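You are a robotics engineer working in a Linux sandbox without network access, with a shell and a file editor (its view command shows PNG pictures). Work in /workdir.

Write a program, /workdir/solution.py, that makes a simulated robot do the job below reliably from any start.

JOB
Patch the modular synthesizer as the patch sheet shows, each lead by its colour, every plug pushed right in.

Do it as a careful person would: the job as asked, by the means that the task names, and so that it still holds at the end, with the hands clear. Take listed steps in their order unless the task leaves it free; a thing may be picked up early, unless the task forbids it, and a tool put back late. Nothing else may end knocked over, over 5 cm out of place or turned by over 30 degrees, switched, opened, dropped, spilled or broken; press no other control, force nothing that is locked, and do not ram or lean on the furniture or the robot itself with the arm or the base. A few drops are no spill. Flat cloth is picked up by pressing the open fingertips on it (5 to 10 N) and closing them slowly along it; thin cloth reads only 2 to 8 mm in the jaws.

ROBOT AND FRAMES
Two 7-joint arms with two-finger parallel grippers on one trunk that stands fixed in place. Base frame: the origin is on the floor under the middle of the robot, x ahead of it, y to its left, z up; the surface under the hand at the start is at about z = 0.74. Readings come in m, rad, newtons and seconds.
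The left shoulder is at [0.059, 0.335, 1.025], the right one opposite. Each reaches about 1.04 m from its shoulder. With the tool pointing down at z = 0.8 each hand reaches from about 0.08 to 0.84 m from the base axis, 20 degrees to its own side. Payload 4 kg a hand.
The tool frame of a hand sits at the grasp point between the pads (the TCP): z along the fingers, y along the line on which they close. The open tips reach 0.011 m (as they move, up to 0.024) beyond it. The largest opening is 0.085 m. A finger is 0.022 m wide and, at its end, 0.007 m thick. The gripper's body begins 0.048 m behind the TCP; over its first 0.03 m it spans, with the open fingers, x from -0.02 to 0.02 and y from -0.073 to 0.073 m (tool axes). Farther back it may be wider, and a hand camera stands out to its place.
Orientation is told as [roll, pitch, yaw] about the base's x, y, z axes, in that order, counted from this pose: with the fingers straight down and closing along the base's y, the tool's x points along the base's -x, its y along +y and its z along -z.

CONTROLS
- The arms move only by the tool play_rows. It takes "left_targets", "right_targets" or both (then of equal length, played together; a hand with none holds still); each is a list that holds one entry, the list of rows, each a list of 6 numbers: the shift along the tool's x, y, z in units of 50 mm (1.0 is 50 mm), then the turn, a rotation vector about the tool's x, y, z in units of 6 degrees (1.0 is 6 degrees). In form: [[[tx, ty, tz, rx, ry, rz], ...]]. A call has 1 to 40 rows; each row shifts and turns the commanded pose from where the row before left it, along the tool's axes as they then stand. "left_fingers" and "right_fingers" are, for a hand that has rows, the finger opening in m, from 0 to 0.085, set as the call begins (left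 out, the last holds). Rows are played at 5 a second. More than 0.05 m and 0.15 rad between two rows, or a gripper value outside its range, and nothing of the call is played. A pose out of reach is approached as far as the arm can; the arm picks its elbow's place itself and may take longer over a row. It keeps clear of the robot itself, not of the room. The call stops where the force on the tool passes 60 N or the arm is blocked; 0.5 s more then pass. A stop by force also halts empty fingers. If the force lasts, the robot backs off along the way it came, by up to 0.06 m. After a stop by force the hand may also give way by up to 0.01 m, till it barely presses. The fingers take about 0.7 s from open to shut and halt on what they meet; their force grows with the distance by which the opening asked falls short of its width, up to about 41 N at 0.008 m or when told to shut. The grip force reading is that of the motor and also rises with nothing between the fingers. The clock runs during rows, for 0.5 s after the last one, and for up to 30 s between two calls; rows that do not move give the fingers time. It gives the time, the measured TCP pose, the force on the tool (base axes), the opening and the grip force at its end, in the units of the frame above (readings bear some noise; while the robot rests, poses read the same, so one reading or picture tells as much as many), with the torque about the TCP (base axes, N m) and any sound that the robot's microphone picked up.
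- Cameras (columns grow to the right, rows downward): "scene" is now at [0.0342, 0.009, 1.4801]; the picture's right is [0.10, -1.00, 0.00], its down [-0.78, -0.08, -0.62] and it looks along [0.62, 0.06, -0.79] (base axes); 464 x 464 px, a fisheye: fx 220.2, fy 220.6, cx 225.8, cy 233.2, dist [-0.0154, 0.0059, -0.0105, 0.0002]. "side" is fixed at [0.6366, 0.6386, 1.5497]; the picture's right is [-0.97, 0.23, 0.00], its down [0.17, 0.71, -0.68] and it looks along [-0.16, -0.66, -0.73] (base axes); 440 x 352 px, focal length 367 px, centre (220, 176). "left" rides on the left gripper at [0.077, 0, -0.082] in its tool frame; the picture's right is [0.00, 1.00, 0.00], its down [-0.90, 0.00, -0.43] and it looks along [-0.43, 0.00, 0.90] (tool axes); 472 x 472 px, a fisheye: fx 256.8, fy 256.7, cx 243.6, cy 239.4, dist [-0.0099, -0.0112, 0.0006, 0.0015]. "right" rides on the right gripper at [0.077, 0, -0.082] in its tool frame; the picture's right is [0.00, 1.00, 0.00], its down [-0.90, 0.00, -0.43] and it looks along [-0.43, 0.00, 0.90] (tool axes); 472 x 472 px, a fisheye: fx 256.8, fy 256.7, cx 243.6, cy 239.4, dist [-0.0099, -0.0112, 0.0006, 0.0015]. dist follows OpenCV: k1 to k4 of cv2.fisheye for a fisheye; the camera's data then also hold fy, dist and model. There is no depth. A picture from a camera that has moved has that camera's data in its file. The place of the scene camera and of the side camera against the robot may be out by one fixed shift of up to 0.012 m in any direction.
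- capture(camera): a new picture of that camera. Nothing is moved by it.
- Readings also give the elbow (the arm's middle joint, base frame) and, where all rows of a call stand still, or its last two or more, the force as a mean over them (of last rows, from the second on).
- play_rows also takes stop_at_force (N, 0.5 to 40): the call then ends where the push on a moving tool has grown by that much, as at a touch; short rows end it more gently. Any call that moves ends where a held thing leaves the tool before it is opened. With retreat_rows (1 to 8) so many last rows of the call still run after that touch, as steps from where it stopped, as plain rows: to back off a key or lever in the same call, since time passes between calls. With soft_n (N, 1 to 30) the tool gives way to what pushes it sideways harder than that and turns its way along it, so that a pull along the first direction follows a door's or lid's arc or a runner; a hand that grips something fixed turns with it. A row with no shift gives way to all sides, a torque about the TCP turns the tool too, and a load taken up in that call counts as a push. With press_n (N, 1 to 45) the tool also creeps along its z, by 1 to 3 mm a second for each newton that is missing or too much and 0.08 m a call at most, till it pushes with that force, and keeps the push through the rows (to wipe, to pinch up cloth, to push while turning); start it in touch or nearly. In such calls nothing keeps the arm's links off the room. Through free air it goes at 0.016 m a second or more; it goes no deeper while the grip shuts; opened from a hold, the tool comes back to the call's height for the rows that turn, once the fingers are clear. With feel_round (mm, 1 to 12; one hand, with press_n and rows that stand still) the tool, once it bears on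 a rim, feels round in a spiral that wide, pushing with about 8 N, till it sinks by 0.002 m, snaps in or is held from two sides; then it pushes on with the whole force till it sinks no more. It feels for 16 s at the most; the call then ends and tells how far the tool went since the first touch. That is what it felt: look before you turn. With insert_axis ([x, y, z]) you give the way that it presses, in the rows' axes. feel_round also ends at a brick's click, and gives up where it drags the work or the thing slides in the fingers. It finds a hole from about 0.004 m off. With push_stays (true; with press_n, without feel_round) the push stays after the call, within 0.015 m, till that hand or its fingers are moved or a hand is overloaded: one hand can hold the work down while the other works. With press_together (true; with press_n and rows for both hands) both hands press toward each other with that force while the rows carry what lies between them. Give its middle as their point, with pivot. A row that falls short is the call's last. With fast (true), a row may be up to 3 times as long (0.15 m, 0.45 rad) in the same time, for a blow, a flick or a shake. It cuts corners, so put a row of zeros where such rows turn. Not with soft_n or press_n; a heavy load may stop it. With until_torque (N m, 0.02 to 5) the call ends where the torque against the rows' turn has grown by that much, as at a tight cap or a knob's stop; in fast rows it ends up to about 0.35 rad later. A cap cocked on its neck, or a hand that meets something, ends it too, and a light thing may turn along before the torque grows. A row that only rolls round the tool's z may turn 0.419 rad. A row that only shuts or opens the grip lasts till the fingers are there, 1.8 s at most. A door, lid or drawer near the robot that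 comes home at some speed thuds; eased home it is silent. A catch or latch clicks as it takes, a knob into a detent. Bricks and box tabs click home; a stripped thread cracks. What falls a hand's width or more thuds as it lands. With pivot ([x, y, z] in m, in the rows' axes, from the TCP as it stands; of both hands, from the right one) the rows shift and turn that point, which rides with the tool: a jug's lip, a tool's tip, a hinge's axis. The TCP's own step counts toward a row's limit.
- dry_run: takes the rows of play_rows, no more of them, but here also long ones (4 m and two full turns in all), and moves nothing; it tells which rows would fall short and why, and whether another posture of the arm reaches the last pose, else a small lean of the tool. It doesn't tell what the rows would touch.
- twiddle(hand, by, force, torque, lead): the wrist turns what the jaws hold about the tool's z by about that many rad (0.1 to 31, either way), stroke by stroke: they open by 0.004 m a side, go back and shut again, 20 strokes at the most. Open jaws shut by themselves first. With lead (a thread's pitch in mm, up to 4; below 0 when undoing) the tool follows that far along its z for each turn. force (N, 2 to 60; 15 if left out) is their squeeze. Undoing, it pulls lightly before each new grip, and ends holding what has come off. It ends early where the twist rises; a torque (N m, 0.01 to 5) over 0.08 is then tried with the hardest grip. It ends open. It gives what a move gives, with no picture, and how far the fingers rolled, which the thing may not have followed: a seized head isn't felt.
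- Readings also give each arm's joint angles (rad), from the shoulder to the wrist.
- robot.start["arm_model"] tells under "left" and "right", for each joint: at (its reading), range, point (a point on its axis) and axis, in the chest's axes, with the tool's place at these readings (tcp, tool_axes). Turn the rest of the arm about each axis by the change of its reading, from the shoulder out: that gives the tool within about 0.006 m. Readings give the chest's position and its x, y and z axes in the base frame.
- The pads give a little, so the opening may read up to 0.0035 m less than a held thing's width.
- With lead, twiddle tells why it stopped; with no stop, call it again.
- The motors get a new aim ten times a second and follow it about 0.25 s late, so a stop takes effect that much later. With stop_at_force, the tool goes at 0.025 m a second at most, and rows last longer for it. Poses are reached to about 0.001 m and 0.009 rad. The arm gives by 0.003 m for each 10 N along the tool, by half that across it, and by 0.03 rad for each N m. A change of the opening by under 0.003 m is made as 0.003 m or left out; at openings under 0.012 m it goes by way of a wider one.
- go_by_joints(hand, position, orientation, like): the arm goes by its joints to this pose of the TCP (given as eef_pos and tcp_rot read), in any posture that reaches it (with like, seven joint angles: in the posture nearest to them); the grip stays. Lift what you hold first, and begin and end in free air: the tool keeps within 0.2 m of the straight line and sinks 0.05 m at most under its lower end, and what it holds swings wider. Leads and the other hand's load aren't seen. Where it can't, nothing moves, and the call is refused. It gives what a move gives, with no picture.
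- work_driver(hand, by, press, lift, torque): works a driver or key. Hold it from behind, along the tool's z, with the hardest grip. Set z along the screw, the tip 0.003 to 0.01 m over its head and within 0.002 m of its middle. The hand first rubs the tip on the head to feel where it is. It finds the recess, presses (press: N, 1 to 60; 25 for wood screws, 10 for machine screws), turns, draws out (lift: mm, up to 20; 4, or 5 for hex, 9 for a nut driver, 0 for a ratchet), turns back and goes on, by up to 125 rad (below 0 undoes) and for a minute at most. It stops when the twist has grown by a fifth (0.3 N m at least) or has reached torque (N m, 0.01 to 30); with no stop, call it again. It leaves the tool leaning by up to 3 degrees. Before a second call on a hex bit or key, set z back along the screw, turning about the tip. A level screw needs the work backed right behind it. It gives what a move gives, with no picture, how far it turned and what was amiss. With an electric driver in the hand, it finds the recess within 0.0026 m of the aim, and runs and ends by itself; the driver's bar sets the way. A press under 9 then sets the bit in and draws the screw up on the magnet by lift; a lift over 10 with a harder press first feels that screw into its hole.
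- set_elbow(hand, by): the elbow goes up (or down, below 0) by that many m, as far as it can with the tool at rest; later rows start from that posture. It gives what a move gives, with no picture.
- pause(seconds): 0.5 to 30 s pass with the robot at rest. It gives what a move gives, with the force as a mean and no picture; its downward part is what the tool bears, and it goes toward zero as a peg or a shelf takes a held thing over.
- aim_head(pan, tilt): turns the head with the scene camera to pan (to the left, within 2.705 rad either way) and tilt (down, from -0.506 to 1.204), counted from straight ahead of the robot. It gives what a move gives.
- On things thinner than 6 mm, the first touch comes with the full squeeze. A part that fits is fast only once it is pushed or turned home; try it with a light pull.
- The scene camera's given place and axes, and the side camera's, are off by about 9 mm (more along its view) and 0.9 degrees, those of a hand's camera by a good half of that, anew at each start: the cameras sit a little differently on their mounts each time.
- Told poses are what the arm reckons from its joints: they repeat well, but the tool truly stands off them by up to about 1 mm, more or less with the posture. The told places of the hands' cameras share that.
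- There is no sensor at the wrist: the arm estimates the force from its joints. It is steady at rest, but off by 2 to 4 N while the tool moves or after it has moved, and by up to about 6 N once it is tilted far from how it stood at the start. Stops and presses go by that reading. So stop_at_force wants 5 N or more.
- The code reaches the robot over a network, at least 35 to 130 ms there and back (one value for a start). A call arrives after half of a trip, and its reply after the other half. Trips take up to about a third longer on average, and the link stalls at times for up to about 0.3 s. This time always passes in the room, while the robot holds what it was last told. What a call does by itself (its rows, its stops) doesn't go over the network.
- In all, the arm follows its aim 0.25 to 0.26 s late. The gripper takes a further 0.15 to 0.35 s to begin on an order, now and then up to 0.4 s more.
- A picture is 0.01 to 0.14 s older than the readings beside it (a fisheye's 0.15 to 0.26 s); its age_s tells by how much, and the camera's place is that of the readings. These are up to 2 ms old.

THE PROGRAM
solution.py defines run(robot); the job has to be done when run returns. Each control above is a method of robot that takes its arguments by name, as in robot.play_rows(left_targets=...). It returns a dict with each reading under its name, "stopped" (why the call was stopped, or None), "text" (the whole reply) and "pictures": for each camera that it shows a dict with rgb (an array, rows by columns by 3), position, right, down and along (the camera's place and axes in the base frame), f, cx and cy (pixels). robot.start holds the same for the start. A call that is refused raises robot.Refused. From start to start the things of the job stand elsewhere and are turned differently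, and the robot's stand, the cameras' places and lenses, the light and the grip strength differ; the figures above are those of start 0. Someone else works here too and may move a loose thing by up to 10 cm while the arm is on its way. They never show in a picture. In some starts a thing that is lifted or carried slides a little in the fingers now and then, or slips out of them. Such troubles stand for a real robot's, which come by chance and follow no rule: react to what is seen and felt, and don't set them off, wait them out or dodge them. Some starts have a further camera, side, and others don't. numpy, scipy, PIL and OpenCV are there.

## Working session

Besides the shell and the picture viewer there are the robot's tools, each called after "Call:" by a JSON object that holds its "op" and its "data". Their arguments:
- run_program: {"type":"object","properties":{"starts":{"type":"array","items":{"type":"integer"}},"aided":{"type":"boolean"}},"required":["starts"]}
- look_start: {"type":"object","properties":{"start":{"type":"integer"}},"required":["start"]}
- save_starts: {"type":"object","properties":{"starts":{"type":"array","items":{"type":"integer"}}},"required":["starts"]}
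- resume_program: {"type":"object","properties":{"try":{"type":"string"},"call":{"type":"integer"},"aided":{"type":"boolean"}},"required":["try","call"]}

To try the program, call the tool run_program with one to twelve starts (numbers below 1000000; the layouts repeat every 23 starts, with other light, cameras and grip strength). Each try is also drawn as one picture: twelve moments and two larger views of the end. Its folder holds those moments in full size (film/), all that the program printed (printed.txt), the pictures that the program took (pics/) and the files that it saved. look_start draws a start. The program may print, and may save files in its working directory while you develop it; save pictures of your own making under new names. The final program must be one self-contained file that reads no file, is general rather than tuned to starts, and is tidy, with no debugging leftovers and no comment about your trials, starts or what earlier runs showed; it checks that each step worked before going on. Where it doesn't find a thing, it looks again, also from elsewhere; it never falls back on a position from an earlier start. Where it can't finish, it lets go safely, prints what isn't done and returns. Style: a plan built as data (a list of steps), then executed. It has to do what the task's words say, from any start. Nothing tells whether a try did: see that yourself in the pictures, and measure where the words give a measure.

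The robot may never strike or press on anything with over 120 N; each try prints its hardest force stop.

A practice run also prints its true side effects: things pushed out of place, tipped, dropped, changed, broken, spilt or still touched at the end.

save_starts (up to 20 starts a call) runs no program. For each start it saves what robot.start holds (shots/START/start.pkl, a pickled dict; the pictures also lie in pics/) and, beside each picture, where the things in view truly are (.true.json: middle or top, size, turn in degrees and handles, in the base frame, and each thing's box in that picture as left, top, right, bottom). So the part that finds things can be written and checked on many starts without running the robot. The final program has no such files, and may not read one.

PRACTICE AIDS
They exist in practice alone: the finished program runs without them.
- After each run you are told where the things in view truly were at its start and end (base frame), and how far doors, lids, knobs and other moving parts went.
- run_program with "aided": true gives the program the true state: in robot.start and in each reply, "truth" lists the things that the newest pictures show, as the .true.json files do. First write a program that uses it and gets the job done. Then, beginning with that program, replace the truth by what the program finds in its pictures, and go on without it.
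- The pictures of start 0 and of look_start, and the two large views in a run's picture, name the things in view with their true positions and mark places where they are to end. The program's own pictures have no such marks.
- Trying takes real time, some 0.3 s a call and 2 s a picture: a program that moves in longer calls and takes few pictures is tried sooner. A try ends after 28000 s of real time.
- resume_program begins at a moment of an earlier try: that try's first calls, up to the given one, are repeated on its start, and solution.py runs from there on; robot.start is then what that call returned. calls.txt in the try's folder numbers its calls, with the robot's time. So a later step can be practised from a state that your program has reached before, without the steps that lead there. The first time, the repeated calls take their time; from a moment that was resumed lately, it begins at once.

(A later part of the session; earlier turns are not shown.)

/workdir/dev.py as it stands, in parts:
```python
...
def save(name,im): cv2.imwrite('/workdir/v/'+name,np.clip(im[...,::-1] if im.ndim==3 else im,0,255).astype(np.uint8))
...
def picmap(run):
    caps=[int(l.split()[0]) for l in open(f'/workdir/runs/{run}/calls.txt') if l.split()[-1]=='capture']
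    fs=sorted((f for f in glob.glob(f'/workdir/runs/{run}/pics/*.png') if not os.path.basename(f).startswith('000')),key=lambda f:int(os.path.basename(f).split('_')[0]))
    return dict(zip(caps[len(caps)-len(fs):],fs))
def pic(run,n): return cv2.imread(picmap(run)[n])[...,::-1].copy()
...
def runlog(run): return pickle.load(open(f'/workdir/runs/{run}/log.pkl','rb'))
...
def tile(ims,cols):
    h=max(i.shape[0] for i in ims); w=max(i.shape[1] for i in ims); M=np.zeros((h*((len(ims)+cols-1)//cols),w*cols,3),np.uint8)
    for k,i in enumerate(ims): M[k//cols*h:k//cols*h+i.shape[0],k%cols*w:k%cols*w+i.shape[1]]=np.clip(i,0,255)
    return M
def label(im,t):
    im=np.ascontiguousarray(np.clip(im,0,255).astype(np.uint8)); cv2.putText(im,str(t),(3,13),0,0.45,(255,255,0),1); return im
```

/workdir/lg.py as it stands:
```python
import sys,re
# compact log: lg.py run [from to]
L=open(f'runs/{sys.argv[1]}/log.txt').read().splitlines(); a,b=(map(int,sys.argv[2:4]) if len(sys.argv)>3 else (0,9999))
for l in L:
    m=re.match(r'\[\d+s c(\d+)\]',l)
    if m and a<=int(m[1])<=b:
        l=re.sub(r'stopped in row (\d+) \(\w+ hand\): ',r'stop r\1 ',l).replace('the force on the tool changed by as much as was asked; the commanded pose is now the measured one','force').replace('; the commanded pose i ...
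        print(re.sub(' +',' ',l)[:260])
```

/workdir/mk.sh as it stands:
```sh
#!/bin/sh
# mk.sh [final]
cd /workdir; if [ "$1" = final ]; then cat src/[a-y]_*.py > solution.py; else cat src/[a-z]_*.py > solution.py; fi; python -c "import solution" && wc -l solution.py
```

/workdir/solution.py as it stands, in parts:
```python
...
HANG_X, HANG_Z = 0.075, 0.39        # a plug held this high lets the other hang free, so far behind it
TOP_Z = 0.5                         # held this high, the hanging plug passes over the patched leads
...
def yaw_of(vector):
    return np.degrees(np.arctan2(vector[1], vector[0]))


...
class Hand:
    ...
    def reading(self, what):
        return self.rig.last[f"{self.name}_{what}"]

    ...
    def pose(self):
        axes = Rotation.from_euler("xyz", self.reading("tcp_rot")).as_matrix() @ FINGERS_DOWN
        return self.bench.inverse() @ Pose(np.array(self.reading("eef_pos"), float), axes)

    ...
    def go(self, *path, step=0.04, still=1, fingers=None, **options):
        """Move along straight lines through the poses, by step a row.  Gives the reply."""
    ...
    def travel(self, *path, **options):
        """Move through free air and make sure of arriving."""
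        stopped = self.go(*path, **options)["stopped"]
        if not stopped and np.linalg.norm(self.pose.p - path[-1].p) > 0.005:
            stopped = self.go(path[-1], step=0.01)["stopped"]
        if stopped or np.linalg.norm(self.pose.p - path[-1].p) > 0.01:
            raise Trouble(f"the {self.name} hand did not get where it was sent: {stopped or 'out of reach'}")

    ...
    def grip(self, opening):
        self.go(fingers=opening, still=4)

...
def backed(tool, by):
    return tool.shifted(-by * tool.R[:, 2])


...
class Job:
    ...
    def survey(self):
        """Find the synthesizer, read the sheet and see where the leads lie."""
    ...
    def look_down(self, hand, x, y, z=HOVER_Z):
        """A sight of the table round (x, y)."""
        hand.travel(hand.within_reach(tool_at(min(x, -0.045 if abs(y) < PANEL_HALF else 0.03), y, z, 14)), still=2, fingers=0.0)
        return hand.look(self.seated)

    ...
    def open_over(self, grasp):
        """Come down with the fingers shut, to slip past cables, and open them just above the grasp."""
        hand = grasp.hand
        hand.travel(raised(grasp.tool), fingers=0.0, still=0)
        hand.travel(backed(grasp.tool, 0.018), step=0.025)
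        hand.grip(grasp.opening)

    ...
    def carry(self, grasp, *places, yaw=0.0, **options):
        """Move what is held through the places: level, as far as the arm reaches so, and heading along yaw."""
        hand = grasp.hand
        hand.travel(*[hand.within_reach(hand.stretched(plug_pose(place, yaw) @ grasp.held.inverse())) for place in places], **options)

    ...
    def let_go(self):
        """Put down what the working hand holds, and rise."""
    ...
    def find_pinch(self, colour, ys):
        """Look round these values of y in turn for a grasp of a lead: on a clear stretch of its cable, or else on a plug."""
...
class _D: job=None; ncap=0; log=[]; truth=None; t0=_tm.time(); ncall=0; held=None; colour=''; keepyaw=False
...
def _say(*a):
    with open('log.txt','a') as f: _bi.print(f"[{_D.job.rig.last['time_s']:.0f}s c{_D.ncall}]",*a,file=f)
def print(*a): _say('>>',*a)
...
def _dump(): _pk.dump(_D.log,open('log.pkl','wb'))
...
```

View /workdir/v/s.png

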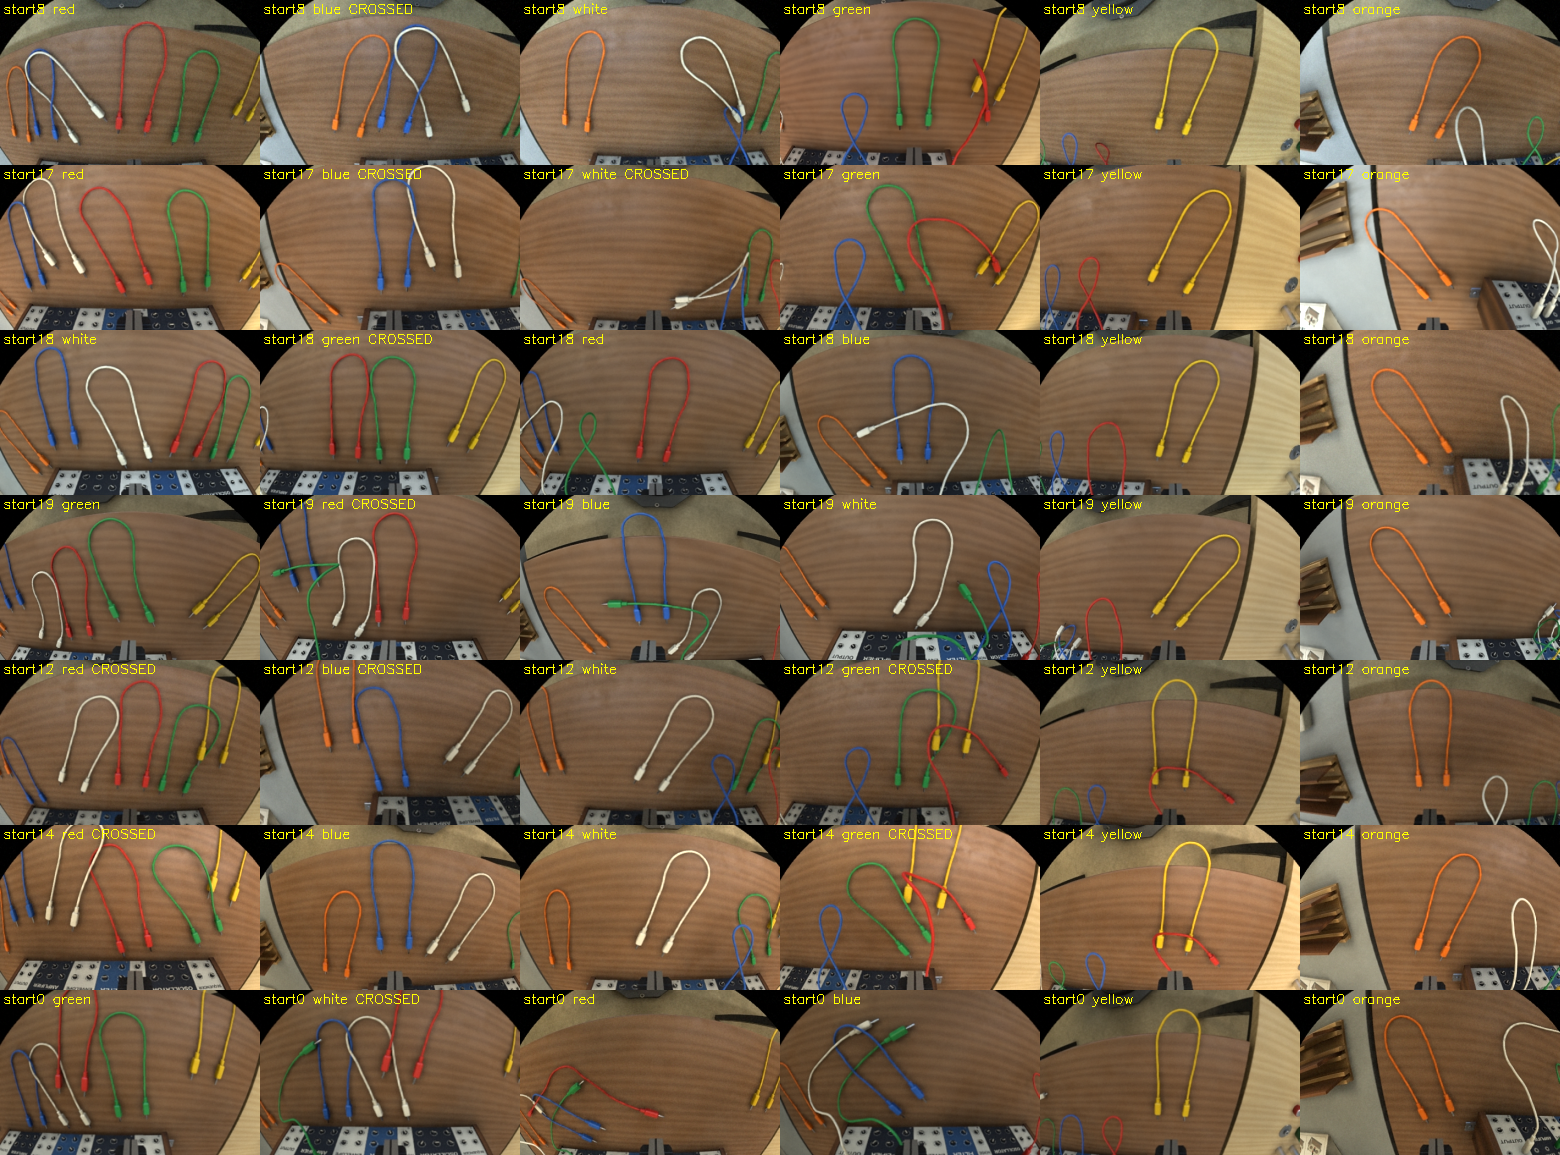

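Call:
{"op": "run_program", "data": {"starts": [19,20,21,22,0,12], "aided": true}}

```text
start 19: the program ran to its end; ended at 792 s after 419 calls; force stops 0; side effects: none; picture: runs/027_start19/film.png
truly, at the start (base frame, m): yellow patch lead middle [0.495, 0.474, 0.743]; yellow patch plug middle [0.599, 0.435, 0.746], turned -125.0 degrees; yellow patch plug middle [0.568, 0.39, 0.746], turned -125.0 degrees; green patch lead middle [0.483, 0.236, 0.743]; green patch plug middle [0.591, 0.297, 0.746], turned -64.0 degrees; green patch plug middle [0.58, 0.229, 0.746], turned -71.0 degrees; red patch lead middle [0.524, 0.148, 0.743]; red patch plug middle [0.628, 0.171, 0.746], turned -92.0 degrees; red patch plug middle [0.635, 0.119, 0.746], turned -92.0 degrees; white patch lead middle [0.56, 0.085, 0.743]; white patch plug middle [0.675, 0.075, 0.746], turned -124.0 degrees; white patch plug middle [0.645, 0.03, 0.746], turned -124.0 degrees; blue patch lead middle [0.436, -0.031, 0.742]; blue patch plug middle [0.541, 0.008, 0.746], turned -84.0 degrees; blue patch plug middle [0.546, -0.046, 0.746], turned -84.0 degrees; orange patch lead middle [0.542, -0.211, 0.743]
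truly, at the end (base frame, m): yellow patch lead middle [0.615, 0.195, 0.834]; yellow patch plug middle [0.69, 0.09, 0.848], turned -91.0 degrees; yellow patch plug middle [0.69, 0.3, 0.848], turned -90.0 degrees; green patch lead middle [0.601, 0.077, 0.826]; green patch plug middle [0.69, 0.12, 0.848], turned 89.0 degrees; green patch plug middle [0.688, 0.03, 0.848], turned 14.0 degrees; red patch lead middle [0.598, 0.302, 0.804]; red patch plug middle [0.69, 0.33, 0.848], turned -90.0 degrees; red patch plug middle [0.69, 0.27, 0.848], turned -90.0 degrees; white patch lead middle [0.605, -0.081, 0.816]; white patch plug middle [0.69, -0.03, 0.848], turned -90.0 degrees; white patch plug middle [0.69, -0.06, 0.848], turned -90.0 degrees; blue patch lead middle [0.597, 0.181, 0.817]; blue patch plug middle [0.69, 0.15, 0.848], turned -90.0 degrees; blue patch plug middle [0.69, 0.21, 0.848], turned -90.0 degrees; orange patch lead middle [0.593, 0.032, 0.811]
seated 12 real 1059

start 20: the program ran to its end; ended at 1168 s after 590 calls; force stops 0; side effects: none; picture: runs/027_start20/film.png
truly, at the start (base frame, m): yellow patch lead middle [0.498, 0.43, 0.743]; yellow patch plug middle [0.609, 0.441, 0.746], turned -98.0 degrees; yellow patch plug middle [0.601, 0.388, 0.746], turned -98.0 degrees; green patch lead middle [0.502, 0.276, 0.743]; green patch plug middle [0.611, 0.258, 0.746], turned -114.0 degrees; green patch plug middle [0.59, 0.208, 0.746], turned -114.0 degrees; red patch lead middle [0.496, 0.125, 0.743]; red patch plug middle [0.599, 0.168, 0.746], turned -82.0 degrees; red patch plug middle [0.607, 0.115, 0.746], turned -82.0 degrees; white patch lead middle [0.511, 0.086, 0.743]; white patch plug middle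 [0.62, 0.065, 0.746], turned -115.0 degrees; white patch plug middle [0.597, 0.017, 0.746], turned -115.0 degrees; blue patch lead middle [0.437, -0.104, 0.743]; blue patch plug middle [0.544, -0.076, 0.746], turned -89.0 degrees; blue patch plug middle [0.545, -0.13, 0.746], turned -89.0 degrees; orange patch lead middle [0.51, -0.257, 0.743]
truly, at the end (base frame, m): yellow patch lead middle [0.567, 0.145, 0.832]; yellow patch plug middle [0.64, 0.041, 0.848], turned -92.0 degrees; yellow patch plug middle [0.64, 0.25, 0.848], turned -90.0 degrees; green patch lead middle [0.576, 0.043, 0.793]; green patch plug middle [0.64, -0.02, 0.848], turned 84.0 degrees; green patch plug middle [0.64, 0.07, 0.848], turned -90.0 degrees; red patch lead middle [0.553, 0.252, 0.805]; red patch plug middle [0.64, 0.22, 0.848], turned 112.0 degrees; red patch plug middle [0.64, 0.28, 0.848], turned -90.0 degrees; white patch lead middle [0.544, -0.067, 0.836]; white patch plug middle [0.64, -0.08, 0.848], turned 90.0 degrees; white patch plug middle [0.64, -0.11, 0.848], turned -90.0 degrees; blue patch lead middle [0.547, 0.132, 0.816]; blue patch plug middle [0.64, 0.1, 0.848], turned -90.0 degrees; blue patch plug middle [0.64, 0.16, 0.848], turned -90.0 degrees; orange patch lead middle [0.552, -0.018, 0.809]
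seated 12 real 1660

start 21: the program ran to its end; ended at 760 s after 395 calls; force stops 0; side effects: none; picture: runs/027_start21/film.png
truly, at the start (base frame, m): yellow patch lead middle [0.197, 0.678, 0.743]; yellow patch plug middle [0.299, 0.724, 0.746], turned -80.0 degrees; yellow patch plug middle [0.308, 0.671, 0.746], turned -80.0 degrees; green patch lead middle [0.31, 0.552, 0.743]; green patch plug middle [0.365, 0.648, 0.746], turned -44.0 degrees; green patch plug middle [0.404, 0.61, 0.746], turned -44.0 degrees; red patch lead middle [0.435, 0.41, 0.743]; red patch plug middle [0.451, 0.52, 0.746], turned -23.0 degrees; red patch plug middle [0.501, 0.499, 0.746], turned -23.0 degrees; white patch lead middle [0.575, 0.365, 0.743]; white patch plug middle [0.581, 0.475, 0.746], turned -17.0 degrees; white patch plug middle [0.633, 0.459, 0.746], turned -17.0 degrees; blue patch lead middle [0.5, 0.263, 0.743]; blue patch plug middle [0.575, 0.344, 0.746], turned -57.0 degrees; blue patch plug middle [0.605, 0.299, 0.746], turned -57.0 degrees; orange patch lead middle [0.78, 0.243, 0.743]
truly, at the end (base frame, m): yellow patch lead middle [0.473, 0.538, 0.834]; yellow patch plug middle [0.601, 0.516, 0.848], turned -45.0 degrees; yellow patch plug middle [0.452, 0.665, 0.848], turned -45.0 degrees; green patch lead middle [0.574, 0.45, 0.81]; green patch plug middle [0.643, 0.474, 0.848], turned 135.0 degrees; green patch plug middle [0.58, 0.537, 0.848], turned -146.0 degrees; red patch lead middle [0.382, 0.594, 0.816]; red patch plug middle [0.431, 0.686, 0.848], turned -45.0 degrees; red patch plug middle [0.474, 0.643, 0.848], turned -45.0 degrees; white patch lead middle [0.617, 0.367, 0.821]; white patch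 plug middle [0.707, 0.41, 0.848], turned 134.0 degrees; white patch plug middle [0.685, 0.431, 0.848], turned -46.0 degrees; blue patch lead middle [0.472, 0.514, 0.805]; blue patch plug middle [0.516, 0.601, 0.848], turned -45.0 degrees; blue patch plug middle [0.558, 0.559, 0.848], turned -45.0 degrees; orange patch lead middle [0.576, 0.41, 0.814]
seated 12 real 1001

start 22: the program ran to its end; ended at 672 s after 356 calls; force stops 0; side effects: none; picture: runs/027_start22/film.png
truly, at the start (base frame, m): yellow patch lead middle [0.561, 0.383, 0.743]; yellow patch plug middle [0.671, 0.394, 0.746], turned -98.0 degrees; yellow patch plug middle [0.663, 0.341, 0.746], turned -98.0 degrees; green patch lead middle [0.558, 0.232, 0.743]; green patch plug middle [0.66, 0.274, 0.746], turned -82.0 degrees; green patch plug middle [0.668, 0.221, 0.746], turned -82.0 degrees; red patch lead middle [0.462, 0.117, 0.743]; red patch plug middle [0.568, 0.149, 0.746], turned -87.0 degrees; red patch plug middle [0.571, 0.095, 0.746], turned -87.0 degrees; white patch lead middle [0.498, -0.006, 0.743]; white patch plug middle [0.598, 0.042, 0.746], turned -78.0 degrees; white patch plug middle [0.609, -0.011, 0.746], turned -78.0 degrees; blue patch lead middle [0.546, -0.096, 0.743]; blue patch plug middle [0.653, -0.065, 0.746], turned -88.0 degrees; blue patch plug middle [0.655, -0.119, 0.746], turned -88.0 degrees; orange patch lead middle [0.615, -0.206, 0.743]
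truly, at the end (base frame, m): yellow patch lead middle [0.616, 0.145, 0.833]; yellow patch plug middle [0.69, 0.04, 0.848], turned -90.0 degrees; yellow patch plug middle [0.69, 0.25, 0.848], turned -90.0 degrees; green patch lead middle [0.598, 0.029, 0.826]; green patch plug middle [0.69, 0.07, 0.848], turned 90.0 degrees; green patch plug middle [0.69, -0.02, 0.848], turned 90.0 degrees; red patch lead middle [0.591, 0.252, 0.814]; red patch plug middle [0.69, 0.28, 0.848], turned -90.0 degrees; red patch plug middle [0.69, 0.22, 0.848], turned -90.0 degrees; white patch lead middle [0.593, -0.093, 0.819]; white patch plug middle [0.69, -0.11, 0.848], turned -90.0 degrees; white patch plug middle [0.69, -0.08, 0.848], turned -90.0 degrees; blue patch lead middle [0.601, 0.13, 0.806]; blue patch plug middle [0.689, 0.101, 0.848], turned 90.0 degrees; blue patch plug middle [0.69, 0.16, 0.848], turned -90.0 degrees; orange patch lead middle [0.612, 0.003, 0.805]
seated 12 real 815

start 0: the program ran to its end; ended at 916 s after 471 calls; force stops 0; side effects: none; picture: runs/027_start0/film.png
truly, at the start (base frame, m): yellow patch lead middle [0.436, 0.32, 0.742]; yellow patch plug middle [0.546, 0.339, 0.746], turned -94.0 degrees; yellow patch plug middle [0.541, 0.285, 0.746], turned -94.0 degrees; green patch lead middle [0.528, 0.168, 0.743]; green patch plug middle [0.632, 0.206, 0.746], turned -84.0 degrees; green patch plug middle [0.638, 0.153, 0.746], turned -84.0 degrees; red patch lead middle [0.468, 0.091, 0.743]; red patch plug middle [0.579, 0.095, 0.746], turned -101.0 degrees; red patch plug middle [0.568, 0.043, 0.746], turned -103.0 degrees; white patch lead middle [0.557, 0.026, 0.744]; white patch plug middle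 [0.659, 0.082, 0.746], turned -74.0 degrees; white patch plug middle [0.661, 0.028, 0.746], turned -73.0 degrees; blue patch lead middle [0.558, -0.048, 0.744]; blue patch plug middle [0.661, -0.032, 0.746], turned -96.0 degrees; blue patch plug middle [0.668, -0.085, 0.746], turned -97.0 degrees; orange patch lead middle [0.591, -0.342, 0.743]
truly, at the end (base frame, m): yellow patch lead middle [0.616, 0.094, 0.837]; yellow patch plug middle [0.69, -0.01, 0.848], turned -92.0 degrees; yellow patch plug middle [0.69, 0.2, 0.848], turned -90.0 degrees; green patch lead middle [0.606, -0.006, 0.821]; green patch plug middle [0.69, -0.07, 0.848], turned 101.0 degrees; green patch plug middle [0.69, 0.02, 0.848], turned -90.0 degrees; red patch lead middle [0.6, 0.196, 0.808]; red patch plug middle [0.69, 0.17, 0.848], turned -90.0 degrees; red patch plug middle [0.69, 0.23, 0.848], turned 25.0 degrees; white patch lead middle [0.6, -0.135, 0.811]; white patch plug middle [0.69, -0.16, 0.848], turned -116.0 degrees; white patch plug middle [0.69, -0.13, 0.848], turned -90.0 degrees; blue patch lead middle [0.606, 0.078, 0.805]; blue patch plug middle [0.69, 0.05, 0.848], turned -90.0 degrees; blue patch plug middle [0.69, 0.11, 0.848], turned -90.0 degrees; orange patch lead middle [0.595, -0.066, 0.817]
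seated 12 real 1266

start 12: the program ran to its end; ended at 938 s after 464 calls; force stops 0; side effects: none; picture: runs/027_start12/film.png
truly, at the start (base frame, m): yellow patch lead middle [0.444, 0.286, 0.743]; yellow patch plug middle [0.553, 0.309, 0.746], turned -92.0 degrees; yellow patch plug middle [0.551, 0.255, 0.746], turned -92.0 degrees; green patch lead middle [0.525, 0.236, 0.743]; green patch plug middle [0.631, 0.241, 0.746], turned -96.0 degrees; green patch plug middle [0.625, 0.188, 0.746], turned -96.0 degrees; red patch lead middle [0.506, 0.139, 0.743]; red patch plug middle [0.616, 0.154, 0.746], turned -96.0 degrees; red patch plug middle [0.61, 0.1, 0.746], turned -96.0 degrees; white patch lead middle [0.521, 0.057, 0.743]; white patch plug middle [0.628, 0.028, 0.746], turned -119.0 degrees; white patch plug middle [0.601, -0.019, 0.746], turned -119.0 degrees; blue patch lead middle [0.561, -0.145, 0.743]; blue patch plug middle [0.662, -0.099, 0.746], turned -80.0 degrees; blue patch plug middle [0.672, -0.152, 0.746], turned -80.0 degrees; orange patch lead middle [0.463, -0.213, 0.743]
truly, at the end (base frame, m): yellow patch lead middle [0.609, 0.139, 0.816]; yellow patch plug middle [0.69, 0.25, 0.848], turned -137.0 degrees; yellow patch plug middle [0.69, 0.04, 0.848], turned -91.0 degrees; green patch lead middle [0.625, 0.006, 0.805]; green patch plug middle [0.69, 0.07, 0.848], turned -90.0 degrees; green patch plug middle [0.69, -0.02, 0.848], turned 94.0 degrees; red patch lead middle [0.622, 0.204, 0.851]; red patch plug middle [0.69, 0.28, 0.848], turned -65.0 degrees; red patch plug middle [0.69, 0.22, 0.848], turned 115.0 degrees; white patch lead middle [0.602, -0.101, 0.805]; white patch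 plug middle [0.69, -0.08, 0.848], turned -90.0 degrees; white patch plug middle [0.69, -0.11, 0.848], turned 55.0 degrees; blue patch lead middle [0.599, 0.129, 0.827]; blue patch plug middle [0.69, 0.1, 0.848], turned 87.0 degrees; blue patch plug middle [0.69, 0.16, 0.848], turned 95.0 degrees; orange patch lead middle [0.595, -0.016, 0.819]
seated 12 real 1198
```

```bash
cd /workdir; cat > ev.sh <<'EOF'
#!/bin/sh
# ev.sh NNN : one line of events a try
for d in runs/$1_start*; do echo "== $d"; grep -E '>>|plan|way |pop|thud|stop' $d/log.txt | grep -v 'press' | sed -E 's/^\[[0-9]+s (c[0-9]+)\] */\1 /; s/ y -?[0-9.]+ / /; s/way //; s/jack //; s/ cost//; s/the fingers //; s/play +//' | cut -c1-75 | tr '\n' ';' ; echo; done
EOF
chmod +x ev.sh; ./ev.sh 027
```

```text
== runs/027_start0
c27 plan red blue green yellow orange white None;c40 red 2 lift [-0.1   0.29] 2.0;c89 blue 6 lift [-0.1  -0.08] 3.0;c136 >> tow green;c172 >> the green lead is not where it was expected;c189 >> the left hand did not get where it was sent: stopped in row 11 (lef;c204 >> met something beside the green plug;c206 >> tow green;c249 green 10 direct [-0.1258 -0.2354] 0.0;c297 yellow 1 direct [-0.1488  0.3195] 3.0;c344 orange 11 direct [ 0.0063 -0.33  ] 0.2;c391 >> tow white;c408 >> the right hand did not get where it was sent: stopped in row 18 (ri;c425 white 12 direct [-0.1336 -0.2576] 1.9;c471 >> all leads are patched;
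== runs/027_start12
c27 plan white green yellow blue red orange None;c40 white 12 lift [-0.1  -0.04] 2.0;c92 green 7 lift [-0.1   0.14] 3.0;c146 yellow 8 direct [-0.1418  0.18  ] 1.1;c183 >> the yellow plug does not go into its jack;c220 >> tow blue;c241 >> the left hand did not get where it was sent: stopped in row 7 (left;c251 >> tow blue;c286 blue 4 lift [-0.1   0.23] 6.6;c334 >> tow red;c369 red 0 lift [-0.1   0.32] 6.0;c421 orange 11 direct [-0.1245 -0.307 ] 0.8;c464 >> all leads are patched;
== runs/027_start19
c27 plan red blue green yellow orange white None;c40 red 0 lift [-0.1   0.07] 2.0;c90 blue 6 direct [-0.1492 -0.1655] 0.0;c131 >> tow green;c172 >> the green lead is not where it was expected;c187 >> the left hand did not get where it was sent: stopped in row 4 (left;c204 green 7 lift [-0.1  -0.14] 3.0;c257 yellow 1 direct [-0.094   0.3166] 0.4;c303 orange 11 direct [-0.0462 -0.3026] 0.0;c343 >> tow white;c378 white 12 direct [-0.0874 -0.2601] 0.0;c419 >> all leads are patched;
== runs/027_start20
c27 plan red blue green yellow orange white None;c40 red 0 lift [-0.1  0.1] 2.0;c88 blue 6 direct [-0.0998 -0.18  ] 0.1;c128 >> tow green;c162 >> closed to 2.9 mm, not on the green plug;c172 >> tow green;c215 >> closed to 0.0 mm, not on the green plug;c235 >> closed to 0.0 mm, not on the green plug;c237 >> tow green;c272 green 10 direct [-0.1705 -0.2679] 0.0;c296 >> lay anew green;c302 {'heard': 'pop'} (-50.3,-90.3,108.7) yaw 0.1 pitch -0.1 [ 1 -2  0]    ;c302 green 7 lift [-0.1  -0.11] 3.0;c360 yellow 1 direct [-0.036   0.3707] 0.4;c407 orange 11 direct [-0.0266 -0.3071] 0.0;c445 >> tow white;c476 >> tow white;c513 white 12 direct [-0.1124 -0.2816] 0.0;c526 >> the white plug does not go into its jack;c546 white 12 direct [-0.1085 -0.2669] 1.5;c590 >> all leads are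 patched;
== runs/027_start21
c16 plan red blue yellow green orange white None;c29 red 0 direct [-0.0867  0.0274] 0.0;c79 blue 4 lift [-0.1  -0.02] 3.0;c133 yellow 1 direct [-0.0691  0.3329] 0.4;c173 >> tow green;c202 >> tow green;c245 green 10 lift [-0.1 -0.2] 3.0;c298 orange 11 direct [ 0.038 -0.33 ] 0.2;c350 white 12 direct [-0.2051 -0.2729] 0.0;c395 >> all leads are patched;
== runs/027_start22
c27 plan red blue white yellow orange green None;c40 red 0 direct [-0.1237  0.0247] 0.0;c84 blue 4 lift [-0.14  0.01] 3.5;c136 white 12 direct [-0.0968 -0.0295] 0.0;c182 yellow 1 direct [-0.0237  0.3246] 0.4;c229 orange 11 direct [ 0.0229 -0.3186] 2.8;c278 >> tow green;c314 green 10 direct [-0.127 -0.3  ] 1.3;c356 >> all leads are patched;
```

```bash
cd /workdir && for a in "0 136 249" "0 391 425" "12 220 286" "19 131 204" "20 128 272" "20 445 513" "21 173 245"; do set -- $a; echo "== $1"; python lg.py 027_start$1 $2 $3 | grep -E 'pinch|lane|hoisted|>>|stop|settled' | cut -c1-125; done
```

```text
== 0
[266s c136] settled (-67.4,131.9,6.0) y6.4 p-0.0 
[266s c136] settled (-72.6,185.5,6.0) y6.7 p-0.0 
[266s c136] lane green -0.14 -0.22 cost 4.0 opening 0.0
[266s c136] >> tow green
[274s c142] pinch (-240.0,149.9,2.0) y75.0 p-0.0 -2.44 40
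[289s c147] lane green -0.14 -0.22 cost 4.0 opening 0.0029
[311s c152] hoisted (-238.1,149.1,490.4) y-45.3 p-0.1 q [ 0.3 0.4 -0.2 0.7 -3.1 -2.1 0.4] 0.0004
[350s c172] >> the green lead is not where it was expected
[385s c188] settled (-56.9,253.7,11.0) y-125.3 p-21.5 
[385s c188] settled (-113.8,255.8,11.6) y-109.6 p-23.1 
[385s c188] lane green -0.14 -0.22 cost 4.0 opening 0.0
[398s c189] >> the left hand did not get where it was sent: stop r11 the held thing left the tool
[410s c199] settled (-119.6,262.3,6.0) y-88.1 p0.0 
[410s c199] settled (-77.5,256.3,6.0) y-97.9 p0.0 
[410s c199] lane green -0.14 -0.22 cost 4.0 opening 0.0
[422s c204] >> the fingers met something beside the green plug
[426s c206] >> tow green
[432s c212] pinch None None 0
[438s c218] pinch (-120.0,385.0,2.0) y-90.0 p-0.0 -2.86 31
[452s c223] lane green -0.14 -0.22 cost 4.0 opening 0.002
[475s c227] hoisted (-237.7,387.6,499.5) y-45.2 p-0.3 q [-0.3 0.3 -0.2 0.8 -3.1 -2. 0.9] 0.002
[509s c242] settled (-147.1,-157.2,6.0) y61.5 p-0.0 crowded 
[509s c242] settled (-135.8,-235.4,11.0) y16.9 p19.5 
[509s c242] lane green -0.14 -0.22 cost 4.0 opening 0.0
== 0
[762s c391] settled (-112.4,10.0,6.0) y75.4 p-0.0 crowded 
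[762s c391] settled (-92.9,-0.2,6.0) y40.8 p-0.0 crowded 
[762s c391] lane white -0.28 -0.2 cost 4.0 opening 0.0
[762s c391] >> tow white
[772s c397] pinch (-171.0,-146.0,2.0) y0.0 p-0.0 -1.51 24
[787s c402] lane white -0.28 -0.2 cost 4.0 opening 0.0029
[809s c406] hoisted (-238.5,-146.6,506.3) y45.0 p-4.3 q [ 0.1 0.5 -0.9 0.6 -2.7 -2.1 0.1] 0.0
[819s c408] >> the right hand did not get where it was sent: stop r18 the held thing left the tool
[829s c418] settled (-76.8,-163.7,6.0) y19.9 p-0.0 
[829s c418] settled (-143.6,-257.6,6.0) y-92.2 p0.0 
[829s c418] lane white -0.28 -0.2 cost 4.0 opening 0.0
== 12
[438s c220] settled (-33.4,-222.4,6.0) y10.1 p-0.0 crossed
[438s c220] settled (-42.6,-169.3,6.0) y10.9 p-0.0 crossed
[438s c220] lane blue 0.28 0.2 cost 5.0 opening 0.0
[438s c220] >> tow blue
[445s c226] pinch (-210.0,-231.4,2.0) y-75.0 p-0.0 -2.63 17
[458s c231] lane blue 0.28 0.2 cost 5.0 opening 0.0024
[481s c235] hoisted (-243.8,-230.7,524.0) y-44.0 p-29.6 q [ 0.6 0.5 -0.8 0.6 -2.6 -1.6 -0.3] 0.0008
[501s c241] >> the left hand did not get where it was sent: stop r7 the held thing left the tool
[510s c251] settled (-155.8,52.9,6.0) y54.8 p-0.0 crowded crossed
[510s c251] settled (-212.8,60.7,6.0) y30.5 p-0.0 crowded crossed
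[510s c251] lane blue 0.28 0.2 cost 5.0 opening 0.0
[510s c251] >> tow blue
[516s c257] pinch (-270.0,25.9,2.0) y30.0 p-0.0 -3.32 20
[527s c262] lane blue 0.28 0.2 cost 5.0 opening 0.0027
[548s c266] hoisted (-239.9,26.3,505.6) y-45.0 p-5.2 q [ 0.3 0.5 -0.7 0.6 -2.8 -2.1 0.1] 0.0024
[574s c279] settled (-99.4,273.5,6.0) y7.1 p-0.0 
[574s c279] settled (-173.6,206.0,6.0) y-73.2 p0.0 
[574s c279] lane blue 0.28 0.2 cost 5.0 opening 0.0
== 19
[244s c131] settled (-113.7,175.2,6.0) y24.3 p-0.0 
[244s c131] settled (-119.1,108.7,6.0) y16.2 p-0.0 
[244s c131] lane green -0.16 -0.24 cost 4.1 opening 0.0
[244s c131] >> tow green
[250s c137] pinch (-265.5,137.7,2.0) y30.0 p-0.0 -3.35 37
[260s c142] lane green -0.16 -0.24 cost 4.1 opening 0.0029
[281s c146] hoisted (-238.5,138.0,500.7) y-44.6 p-0.2 q [ 0. 0.3 -0.2 0.8 -3.1 -2.1 0.5] 0.0012
[333s c172] >> the green lead is not where it was expected
[365s c187] >> the left hand did not get where it was sent: stop r4 the held thing left the tool
[374s c197] settled (-85.1,-102.8,6.0) y75.5 p-0.0 crossed
[374s c197] settled (-193.6,-129.6,6.0) y143.0 p-0.0 crossed
[374s c197] lane green -0.16 -0.24 cost 4.1 opening 0.0
== 20
[238s c128] settled (-43.6,188.1,6.0) y-23.8 p0.0 
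[238s c128] settled (-65.4,139.2,6.0) y-24.0 p0.0 
[238s c128] lane green -0.14 -0.22 cost 4.0 opening 0.0
[238s c128] >> tow green
[246s c134] pinch (-180.0,251.1,2.0) y0.0 p-0.0 -2.46 25
[258s c139] lane green -0.14 -0.22 cost 4.0 opening 0.0029
[279s c143] hoisted (-239.3,252.8,499.5) y-45.1 p-0.2 q [-0.7 0.3 -1.2 1. -2.8 -2. 0.4] 0.002
[304s c155] settled (-113.9,-15.8,14.0) y-20.3 p26.1 crossed
[304s c155] settled (-41.9,-7.8,44.2) y160.4 p-2.2 crowded crossed
[304s c155] lane green -0.14 -0.22 cost 4.0 opening 0.0
[327s c162] >> the fingers closed to 2.9 mm, not on the green plug
[339s c172] settled (-90.3,33.2,6.0) y120.2 p-0.0 crowded crossed
[339s c172] settled (-13.3,-32.4,6.0) y57.1 p-0.0 crowded crossed
[339s c172] lane green -0.14 -0.22 cost 4.0 opening 0.0
[339s c172] >> tow green
[346s c178] pinch (-139.5,-25.3,2.0) y0.0 p-0.0 -2.72 13
[361s c183] lane green -0.14 -0.22 cost 4.0 opening 0.0029
[383s c187] hoisted (-240.3,-25.4,507.7) y-45.3 p-5.2 q [ 0.3 0.5 -0.9 0.7 -2.7 -2.1 -0.1] 0.0029
[421s c208] settled (-132.3,-186.9,6.0) y18.4 p-0.0 crowded 
[421s c208] settled (-139.1,-208.3,6.0) y46.9 p-0.0 crowded 
[421s c208] lane green -0.14 -0.22 cost 4.0 opening 0.0
[437s c215] >> the fingers closed to 0.0 mm, not on the green plug
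[452s c227] settled (-136.3,-216.2,6.0) y50.1 p-0.0 crowded 
[452s c227] settled (-131.6,-186.5,6.0) y38.6 p-0.0 crowded 
[452s c227] lane green -0.14 -0.22 cost 4.0 opening 0.0
[467s c235] >> the fingers closed to 0.0 mm, not on the green plug
[471s c237] >> tow green
[476s c243] pinch (-186.0,-234.0,2.0) y45.0 p-0.0 -3.18 11
[487s c248] lane green -0.14 -0.22 cost 4.0 opening 0.0029
[509s c252] hoisted (-243.2,-229.2,524.3) y-43.3 p-29.3 q [ 0.5 0.5 -1.1 0.7 -2.5 -1.6 -0.4] 0.0029
[532s c265] settled (-195.1,-159.5,6.0) y-39.5 p0.0 
[532s c265] settled (-180.5,-267.9,6.0) y-30.6 p0.0 
[532s c265] lane green -0.14 -0.22 cost 4.0 opening 0.0
== 20
[852s c445] settled (-55.8,-50.8,6.0) y-37.3 p0.0 
[852s c445] settled (-24.9,8.4,6.0) y-32.5 p0.0 
[852s c445] lane white -0.28 -0.2 cost 4.0 opening 0.0
[852s c445] >> tow white
[860s c451] pinch (-180.0,78.2,2.0) y45.0 p-0.0 0.86 22
[878s c456] lane white -0.28 -0.2 cost 4.0 opening 0.0029
[900s c460] hoisted (-239.7,72.9,521.6) y43.7 p-24.5 q [ 0.7 0.5 -0.7 0.6 -2.7 -1.7 -0.3] 0.0016
[930s c476] settled (-49.5,-65.2,63.2) y17.6 p43.6 
[930s c476] settled (-25.7,-147.3,55.8) y0.4 p17.5 crowded 
[930s c476] lane white -0.28 -0.2 cost 4.0 opening 0.0
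[930s c476] >> tow white
[948s c482] pinch (-61.2,-15.9,2.0) y11.3 p-0.0 5.02 2
[971s c487] lane white -0.28 -0.2 cost 4.0 opening 0.0032
[996s c491] hoisted (-236.3,-20.1,500.5) y45.2 p0.7 q [ 0.3 0.3 -0.9 1. -2.8 -1.5 -0.2] 0.0029
[1026s c505] settled (-122.4,-281.6,6.0) y20.0 p-0.0 
[1026s c505] settled (-90.7,-227.3,6.0) y19.6 p-0.0 
[1026s c505] lane white -0.28 -0.2 cost 4.0 opening 0.0
== 21
[312s c173] settled (-86.6,176.1,6.0) y1.1 p-0.0 
[312s c173] settled (-87.6,230.4,6.0) y1.1 p-0.0 
[312s c173] lane green -0.2 -0.28 cost 4.4 opening 0.0
[312s c173] >> tow green
[318s c179] pinch (-232.5,231.6,2.0) y15.0 p-0.0 -2.49 31
[330s c184] lane green -0.2 -0.28 cost 4.4 opening 0.0027
[351s c188] hoisted (-179.1,232.0,499.6) y-44.8 p0.1 q [-1.5 0.3 -1.1 1. -2.9 -2. 0.6] 0.0015
[380s c202] settled (-105.7,-198.6,6.0) y169.7 p-0.0 
[380s c202] settled (-29.9,-217.0,22.2) y22.6 p48.7 
[380s c202] >> tow green
[395s c208] pinch None None 0
[410s c214] pinch (-56.3,-46.3,2.0) y10.3 p0.0 1.96 2
[428s c219] lane green -0.2 -0.28 cost 4.4 opening 0.012
[452s c223] hoisted (-184.4,-107.8,501.2) y-45.1 p-0.5 q [-1. 0.3 -1.5 1.1 -2.7 -1.5 -0.3] 0.0115
[479s c238] settled (-149.1,-193.3,8.2) y92.7 p11.6 crossed
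[479s c238] settled (-129.7,-221.2,7.5) y48.4 p7.5 crowded crossed
[479s c238] lane green -0.2 -0.28 cost 4.4 opening 0.0
```

```bash
cd /workdir && cat > t20.py <<'EOF'
# pictures before and after each tow
exec(open('dev.py').read())
import re
ims=[]
for r in sys.argv[1:]:
    L=open(f'runs/{r}/log.txt').read().splitlines(); pm=picmap(r)
    for k,l in enumerate(L):
        if ' pinch ' in l and 'None' not in l:
            n=int(re.match(r'\[\d+s c(\d+)\]',l)[1]); before=sorted(x for x in pm if x<=n)[-2]
            later=[x for x in pm if x>n]; fin=[e for e in runlog(r) if e['kind']=='find' and len(e['ns'])==3 and e['ns'][0]>n]
            after=fin[0]['ns'][1] if fin else later[0]
            for m in (before,after):
                im=255*(pic(r,m)[:340].astype(np.float32)/255)**0.8
                ims.append(label(cv2.resize(im,None,fx=.56,fy=.56,interpolation=cv2.INTER_AREA),f"{r[4:]} {m} {'before' if m==before else 'after'}"))
save('s.png',tile(ims,6))
EOF
python t20.py 027_start0 027_start12 027_start19 027_start20 027_start21 027_start22
```

```text
(no output)
```

View /workdir/v/s.png

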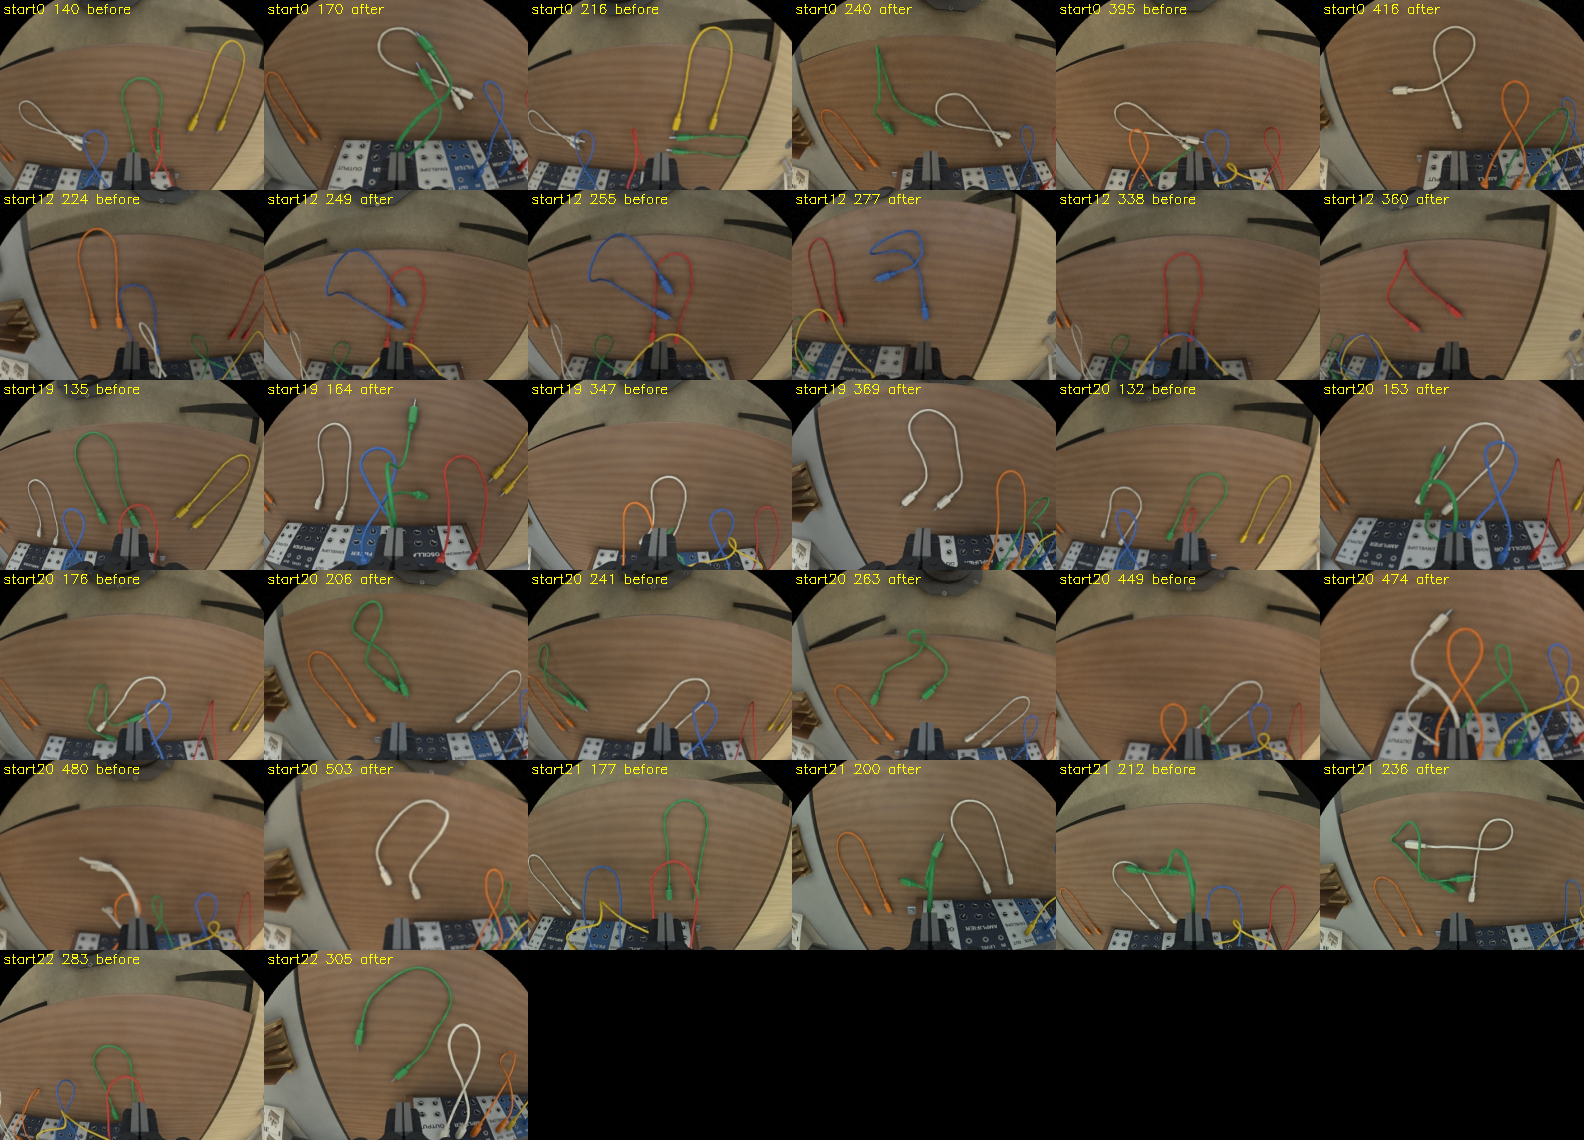

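```bash
cd /workdir && cp solution.py /tmp/sol_027.py && cp -r src /tmp/src_027 && ./mk.sh >/dev/null && cat >> solution.py <<'EOF'

def run(robot):
    job=Job(robot); job.survey()
    k0=int(abs(job.places['yellow'][0].pose.p[1])*1e4)
    for k,colour in enumerate(('green','red','white','blue','yellow','green')):
        ask=(0.003,0.002,0.0025)[(k+k0)%3]
        try:
            y=np.mean([p.pose.p[1] for p in job.places[colour]])
            grasp=job.find_pinch(colour,[y]); hand=grasp.hand; job.open_over(grasp)
            hand.go(grasp.tool,step=0.004,stop_at_force=7); hand.grip(ask); hand.go(still=3); job.shelf=hand.pose
            rd=lambda:f"{1000*hand.opening:.1f}/{hand.reading('finger_force'):.0f}N"
            out=[rd()]; yaw=45*np.sign(yaw_of(grasp.tool.R[:,1])-90+1e-3)
            hand.travel(backed(grasp.tool,0.06),step=0.02,still=0); out.append(rd())
            job.carry(grasp,[-0.24,y,0.2],yaw=yaw,step=0.01); out.append(rd())
            job.carry(grasp,[-0.24,y,TOP_Z],yaw=yaw,step=0.01); out.append(rd())
            job.carry(grasp,[-0.08,y,TOP_Z],[-0.08,y,HANG_Z-0.05],yaw=yaw,step=0.018,still=6); out.append(rd())
            job.carry(grasp,[-0.23,y+0.08*np.sign(yaw),0.02],yaw=yaw,step=0.02); out.append(rd())
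            _say('>> EXP',colour,ask,out)
            job.shelf=hand.pose; job.let_go()
            job.look_down(hand,-0.14,y,0.22); _say('>> PIC',_D.ncall)
            hand.grip(0.025); hand.grip(ask); _say('>> empty',rd())
        except Trouble as t:
            print(t,out); job.let_go()
    _dump()
EOF
```

```text
(no output)
```

Call:
{"op": "run_program", "data": {"starts": [22,18]}}

```text
start 22: the program ran to its end; ended at 401 s after 171 calls; force stops 0; side effects: none; picture: runs/028_start22/film.png
truly, at the start (base frame, m): yellow patch lead middle [0.561, 0.383, 0.743]; yellow patch plug middle [0.671, 0.394, 0.746], turned -98.0 degrees; yellow patch plug middle [0.663, 0.341, 0.746], turned -98.0 degrees; green patch lead middle [0.558, 0.232, 0.743]; green patch plug middle [0.66, 0.274, 0.746], turned -82.0 degrees; green patch plug middle [0.668, 0.221, 0.746], turned -82.0 degrees; red patch lead middle [0.462, 0.117, 0.743]; red patch plug middle [0.568, 0.149, 0.746], turned -87.0 degrees; red patch plug middle [0.571, 0.095, 0.746], turned -87.0 degrees; white patch lead middle [0.498, -0.006, 0.743]; white patch plug middle [0.598, 0.042, 0.746], turned -78.0 degrees; white patch plug middle [0.609, -0.011, 0.746], turned -78.0 degrees; blue patch lead middle [0.546, -0.096, 0.743]; blue patch plug middle [0.653, -0.065, 0.746], turned -88.0 degrees; blue patch plug middle [0.655, -0.119, 0.746], turned -88.0 degrees; orange patch lead middle [0.615, -0.206, 0.743]
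truly, at the end (base frame, m): yellow patch lead middle [0.501, 0.452, 0.744]; yellow patch plug middle [0.606, 0.446, 0.746], turned -118.0 degrees; yellow patch plug middle [0.599, 0.396, 0.746], turned -113.0 degrees; green patch lead middle [0.494, 0.29, 0.743]; green patch plug middle [0.592, 0.328, 0.746], turned -93.0 degrees; green patch plug middle [0.601, 0.29, 0.746], turned -66.0 degrees; red patch lead middle [0.497, 0.208, 0.744]; red patch plug middle [0.601, 0.177, 0.746], turned 79.0 degrees; red patch plug middle [0.604, 0.206, 0.747], turned 64.0 degrees; white patch lead middle [0.502, 0.057, 0.744]; white patch plug middle [0.605, 0.027, 0.746], turned 98.0 degrees; white patch plug middle [0.612, 0.083, 0.746], turned 82.0 degrees; blue patch lead middle [0.513, -0.036, 0.747]; blue patch plug middle [0.616, -0.087, 0.748], turned 62.0 degrees; blue patch plug middle [0.616, -0.018, 0.746], turned 81.0 degrees; orange patch lead middle [0.615, -0.206, 0.743]

start 18: the program ran to its end; ended at 381 s after 173 calls; force stops 0; side effects: none; picture: runs/028_start18/film.png
truly, at the start (base frame, m): yellow patch lead middle [0.517, 0.342, 0.743]; yellow patch plug middle [0.628, 0.338, 0.746], turned -106.0 degrees; yellow patch plug middle [0.612, 0.286, 0.746], turned -106.0 degrees; green patch lead middle [0.547, 0.172, 0.743]; green patch plug middle [0.655, 0.199, 0.746], turned -90.0 degrees; green patch plug middle [0.655, 0.145, 0.746], turned -90.0 degrees; red patch lead middle [0.54, 0.097, 0.743]; red patch plug middle [0.651, 0.103, 0.746], turned -101.0 degrees; red patch plug middle [0.641, 0.05, 0.746], turned -101.0 degrees; white patch lead middle [0.561, -0.059, 0.743]; white patch plug middle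 [0.655, 0.0, 0.746], turned -72.0 degrees; white patch plug middle [0.672, -0.051, 0.746], turned -72.0 degrees; blue patch lead middle [0.511, -0.169, 0.743]; blue patch plug middle [0.619, -0.14, 0.746], turned -89.0 degrees; blue patch plug middle [0.62, -0.194, 0.746], turned -89.0 degrees; orange patch lead middle [0.594, -0.314, 0.743]
truly, at the end (base frame, m): yellow patch lead middle [0.443, 0.315, 0.743]; yellow patch plug middle [0.538, 0.356, 0.746], turned -77.0 degrees; yellow patch plug middle [0.556, 0.329, 0.746], turned -73.0 degrees; green patch lead middle [0.503, 0.22, 0.749]; green patch plug middle [0.598, 0.221, 0.749], turned -117.0 degrees; green patch plug middle [0.608, 0.2, 0.749], turned -77.0 degrees; red patch lead middle [0.496, 0.122, 0.744]; red patch plug middle [0.599, 0.159, 0.747], turned -104.0 degrees; red patch plug middle [0.605, 0.084, 0.746], turned -87.0 degrees; white patch lead middle [0.485, 0.007, 0.743]; white patch plug middle [0.591, 0.065, 0.746], turned -79.0 degrees; white patch plug middle [0.59, -0.019, 0.746], turned -75.0 degrees; blue patch lead middle [0.504, -0.125, 0.746]; blue patch plug middle [0.615, -0.101, 0.746], turned -94.0 degrees; blue patch plug middle [0.605, -0.158, 0.749], turned -89.0 degrees; orange patch lead middle [0.594, -0.314, 0.743]
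```

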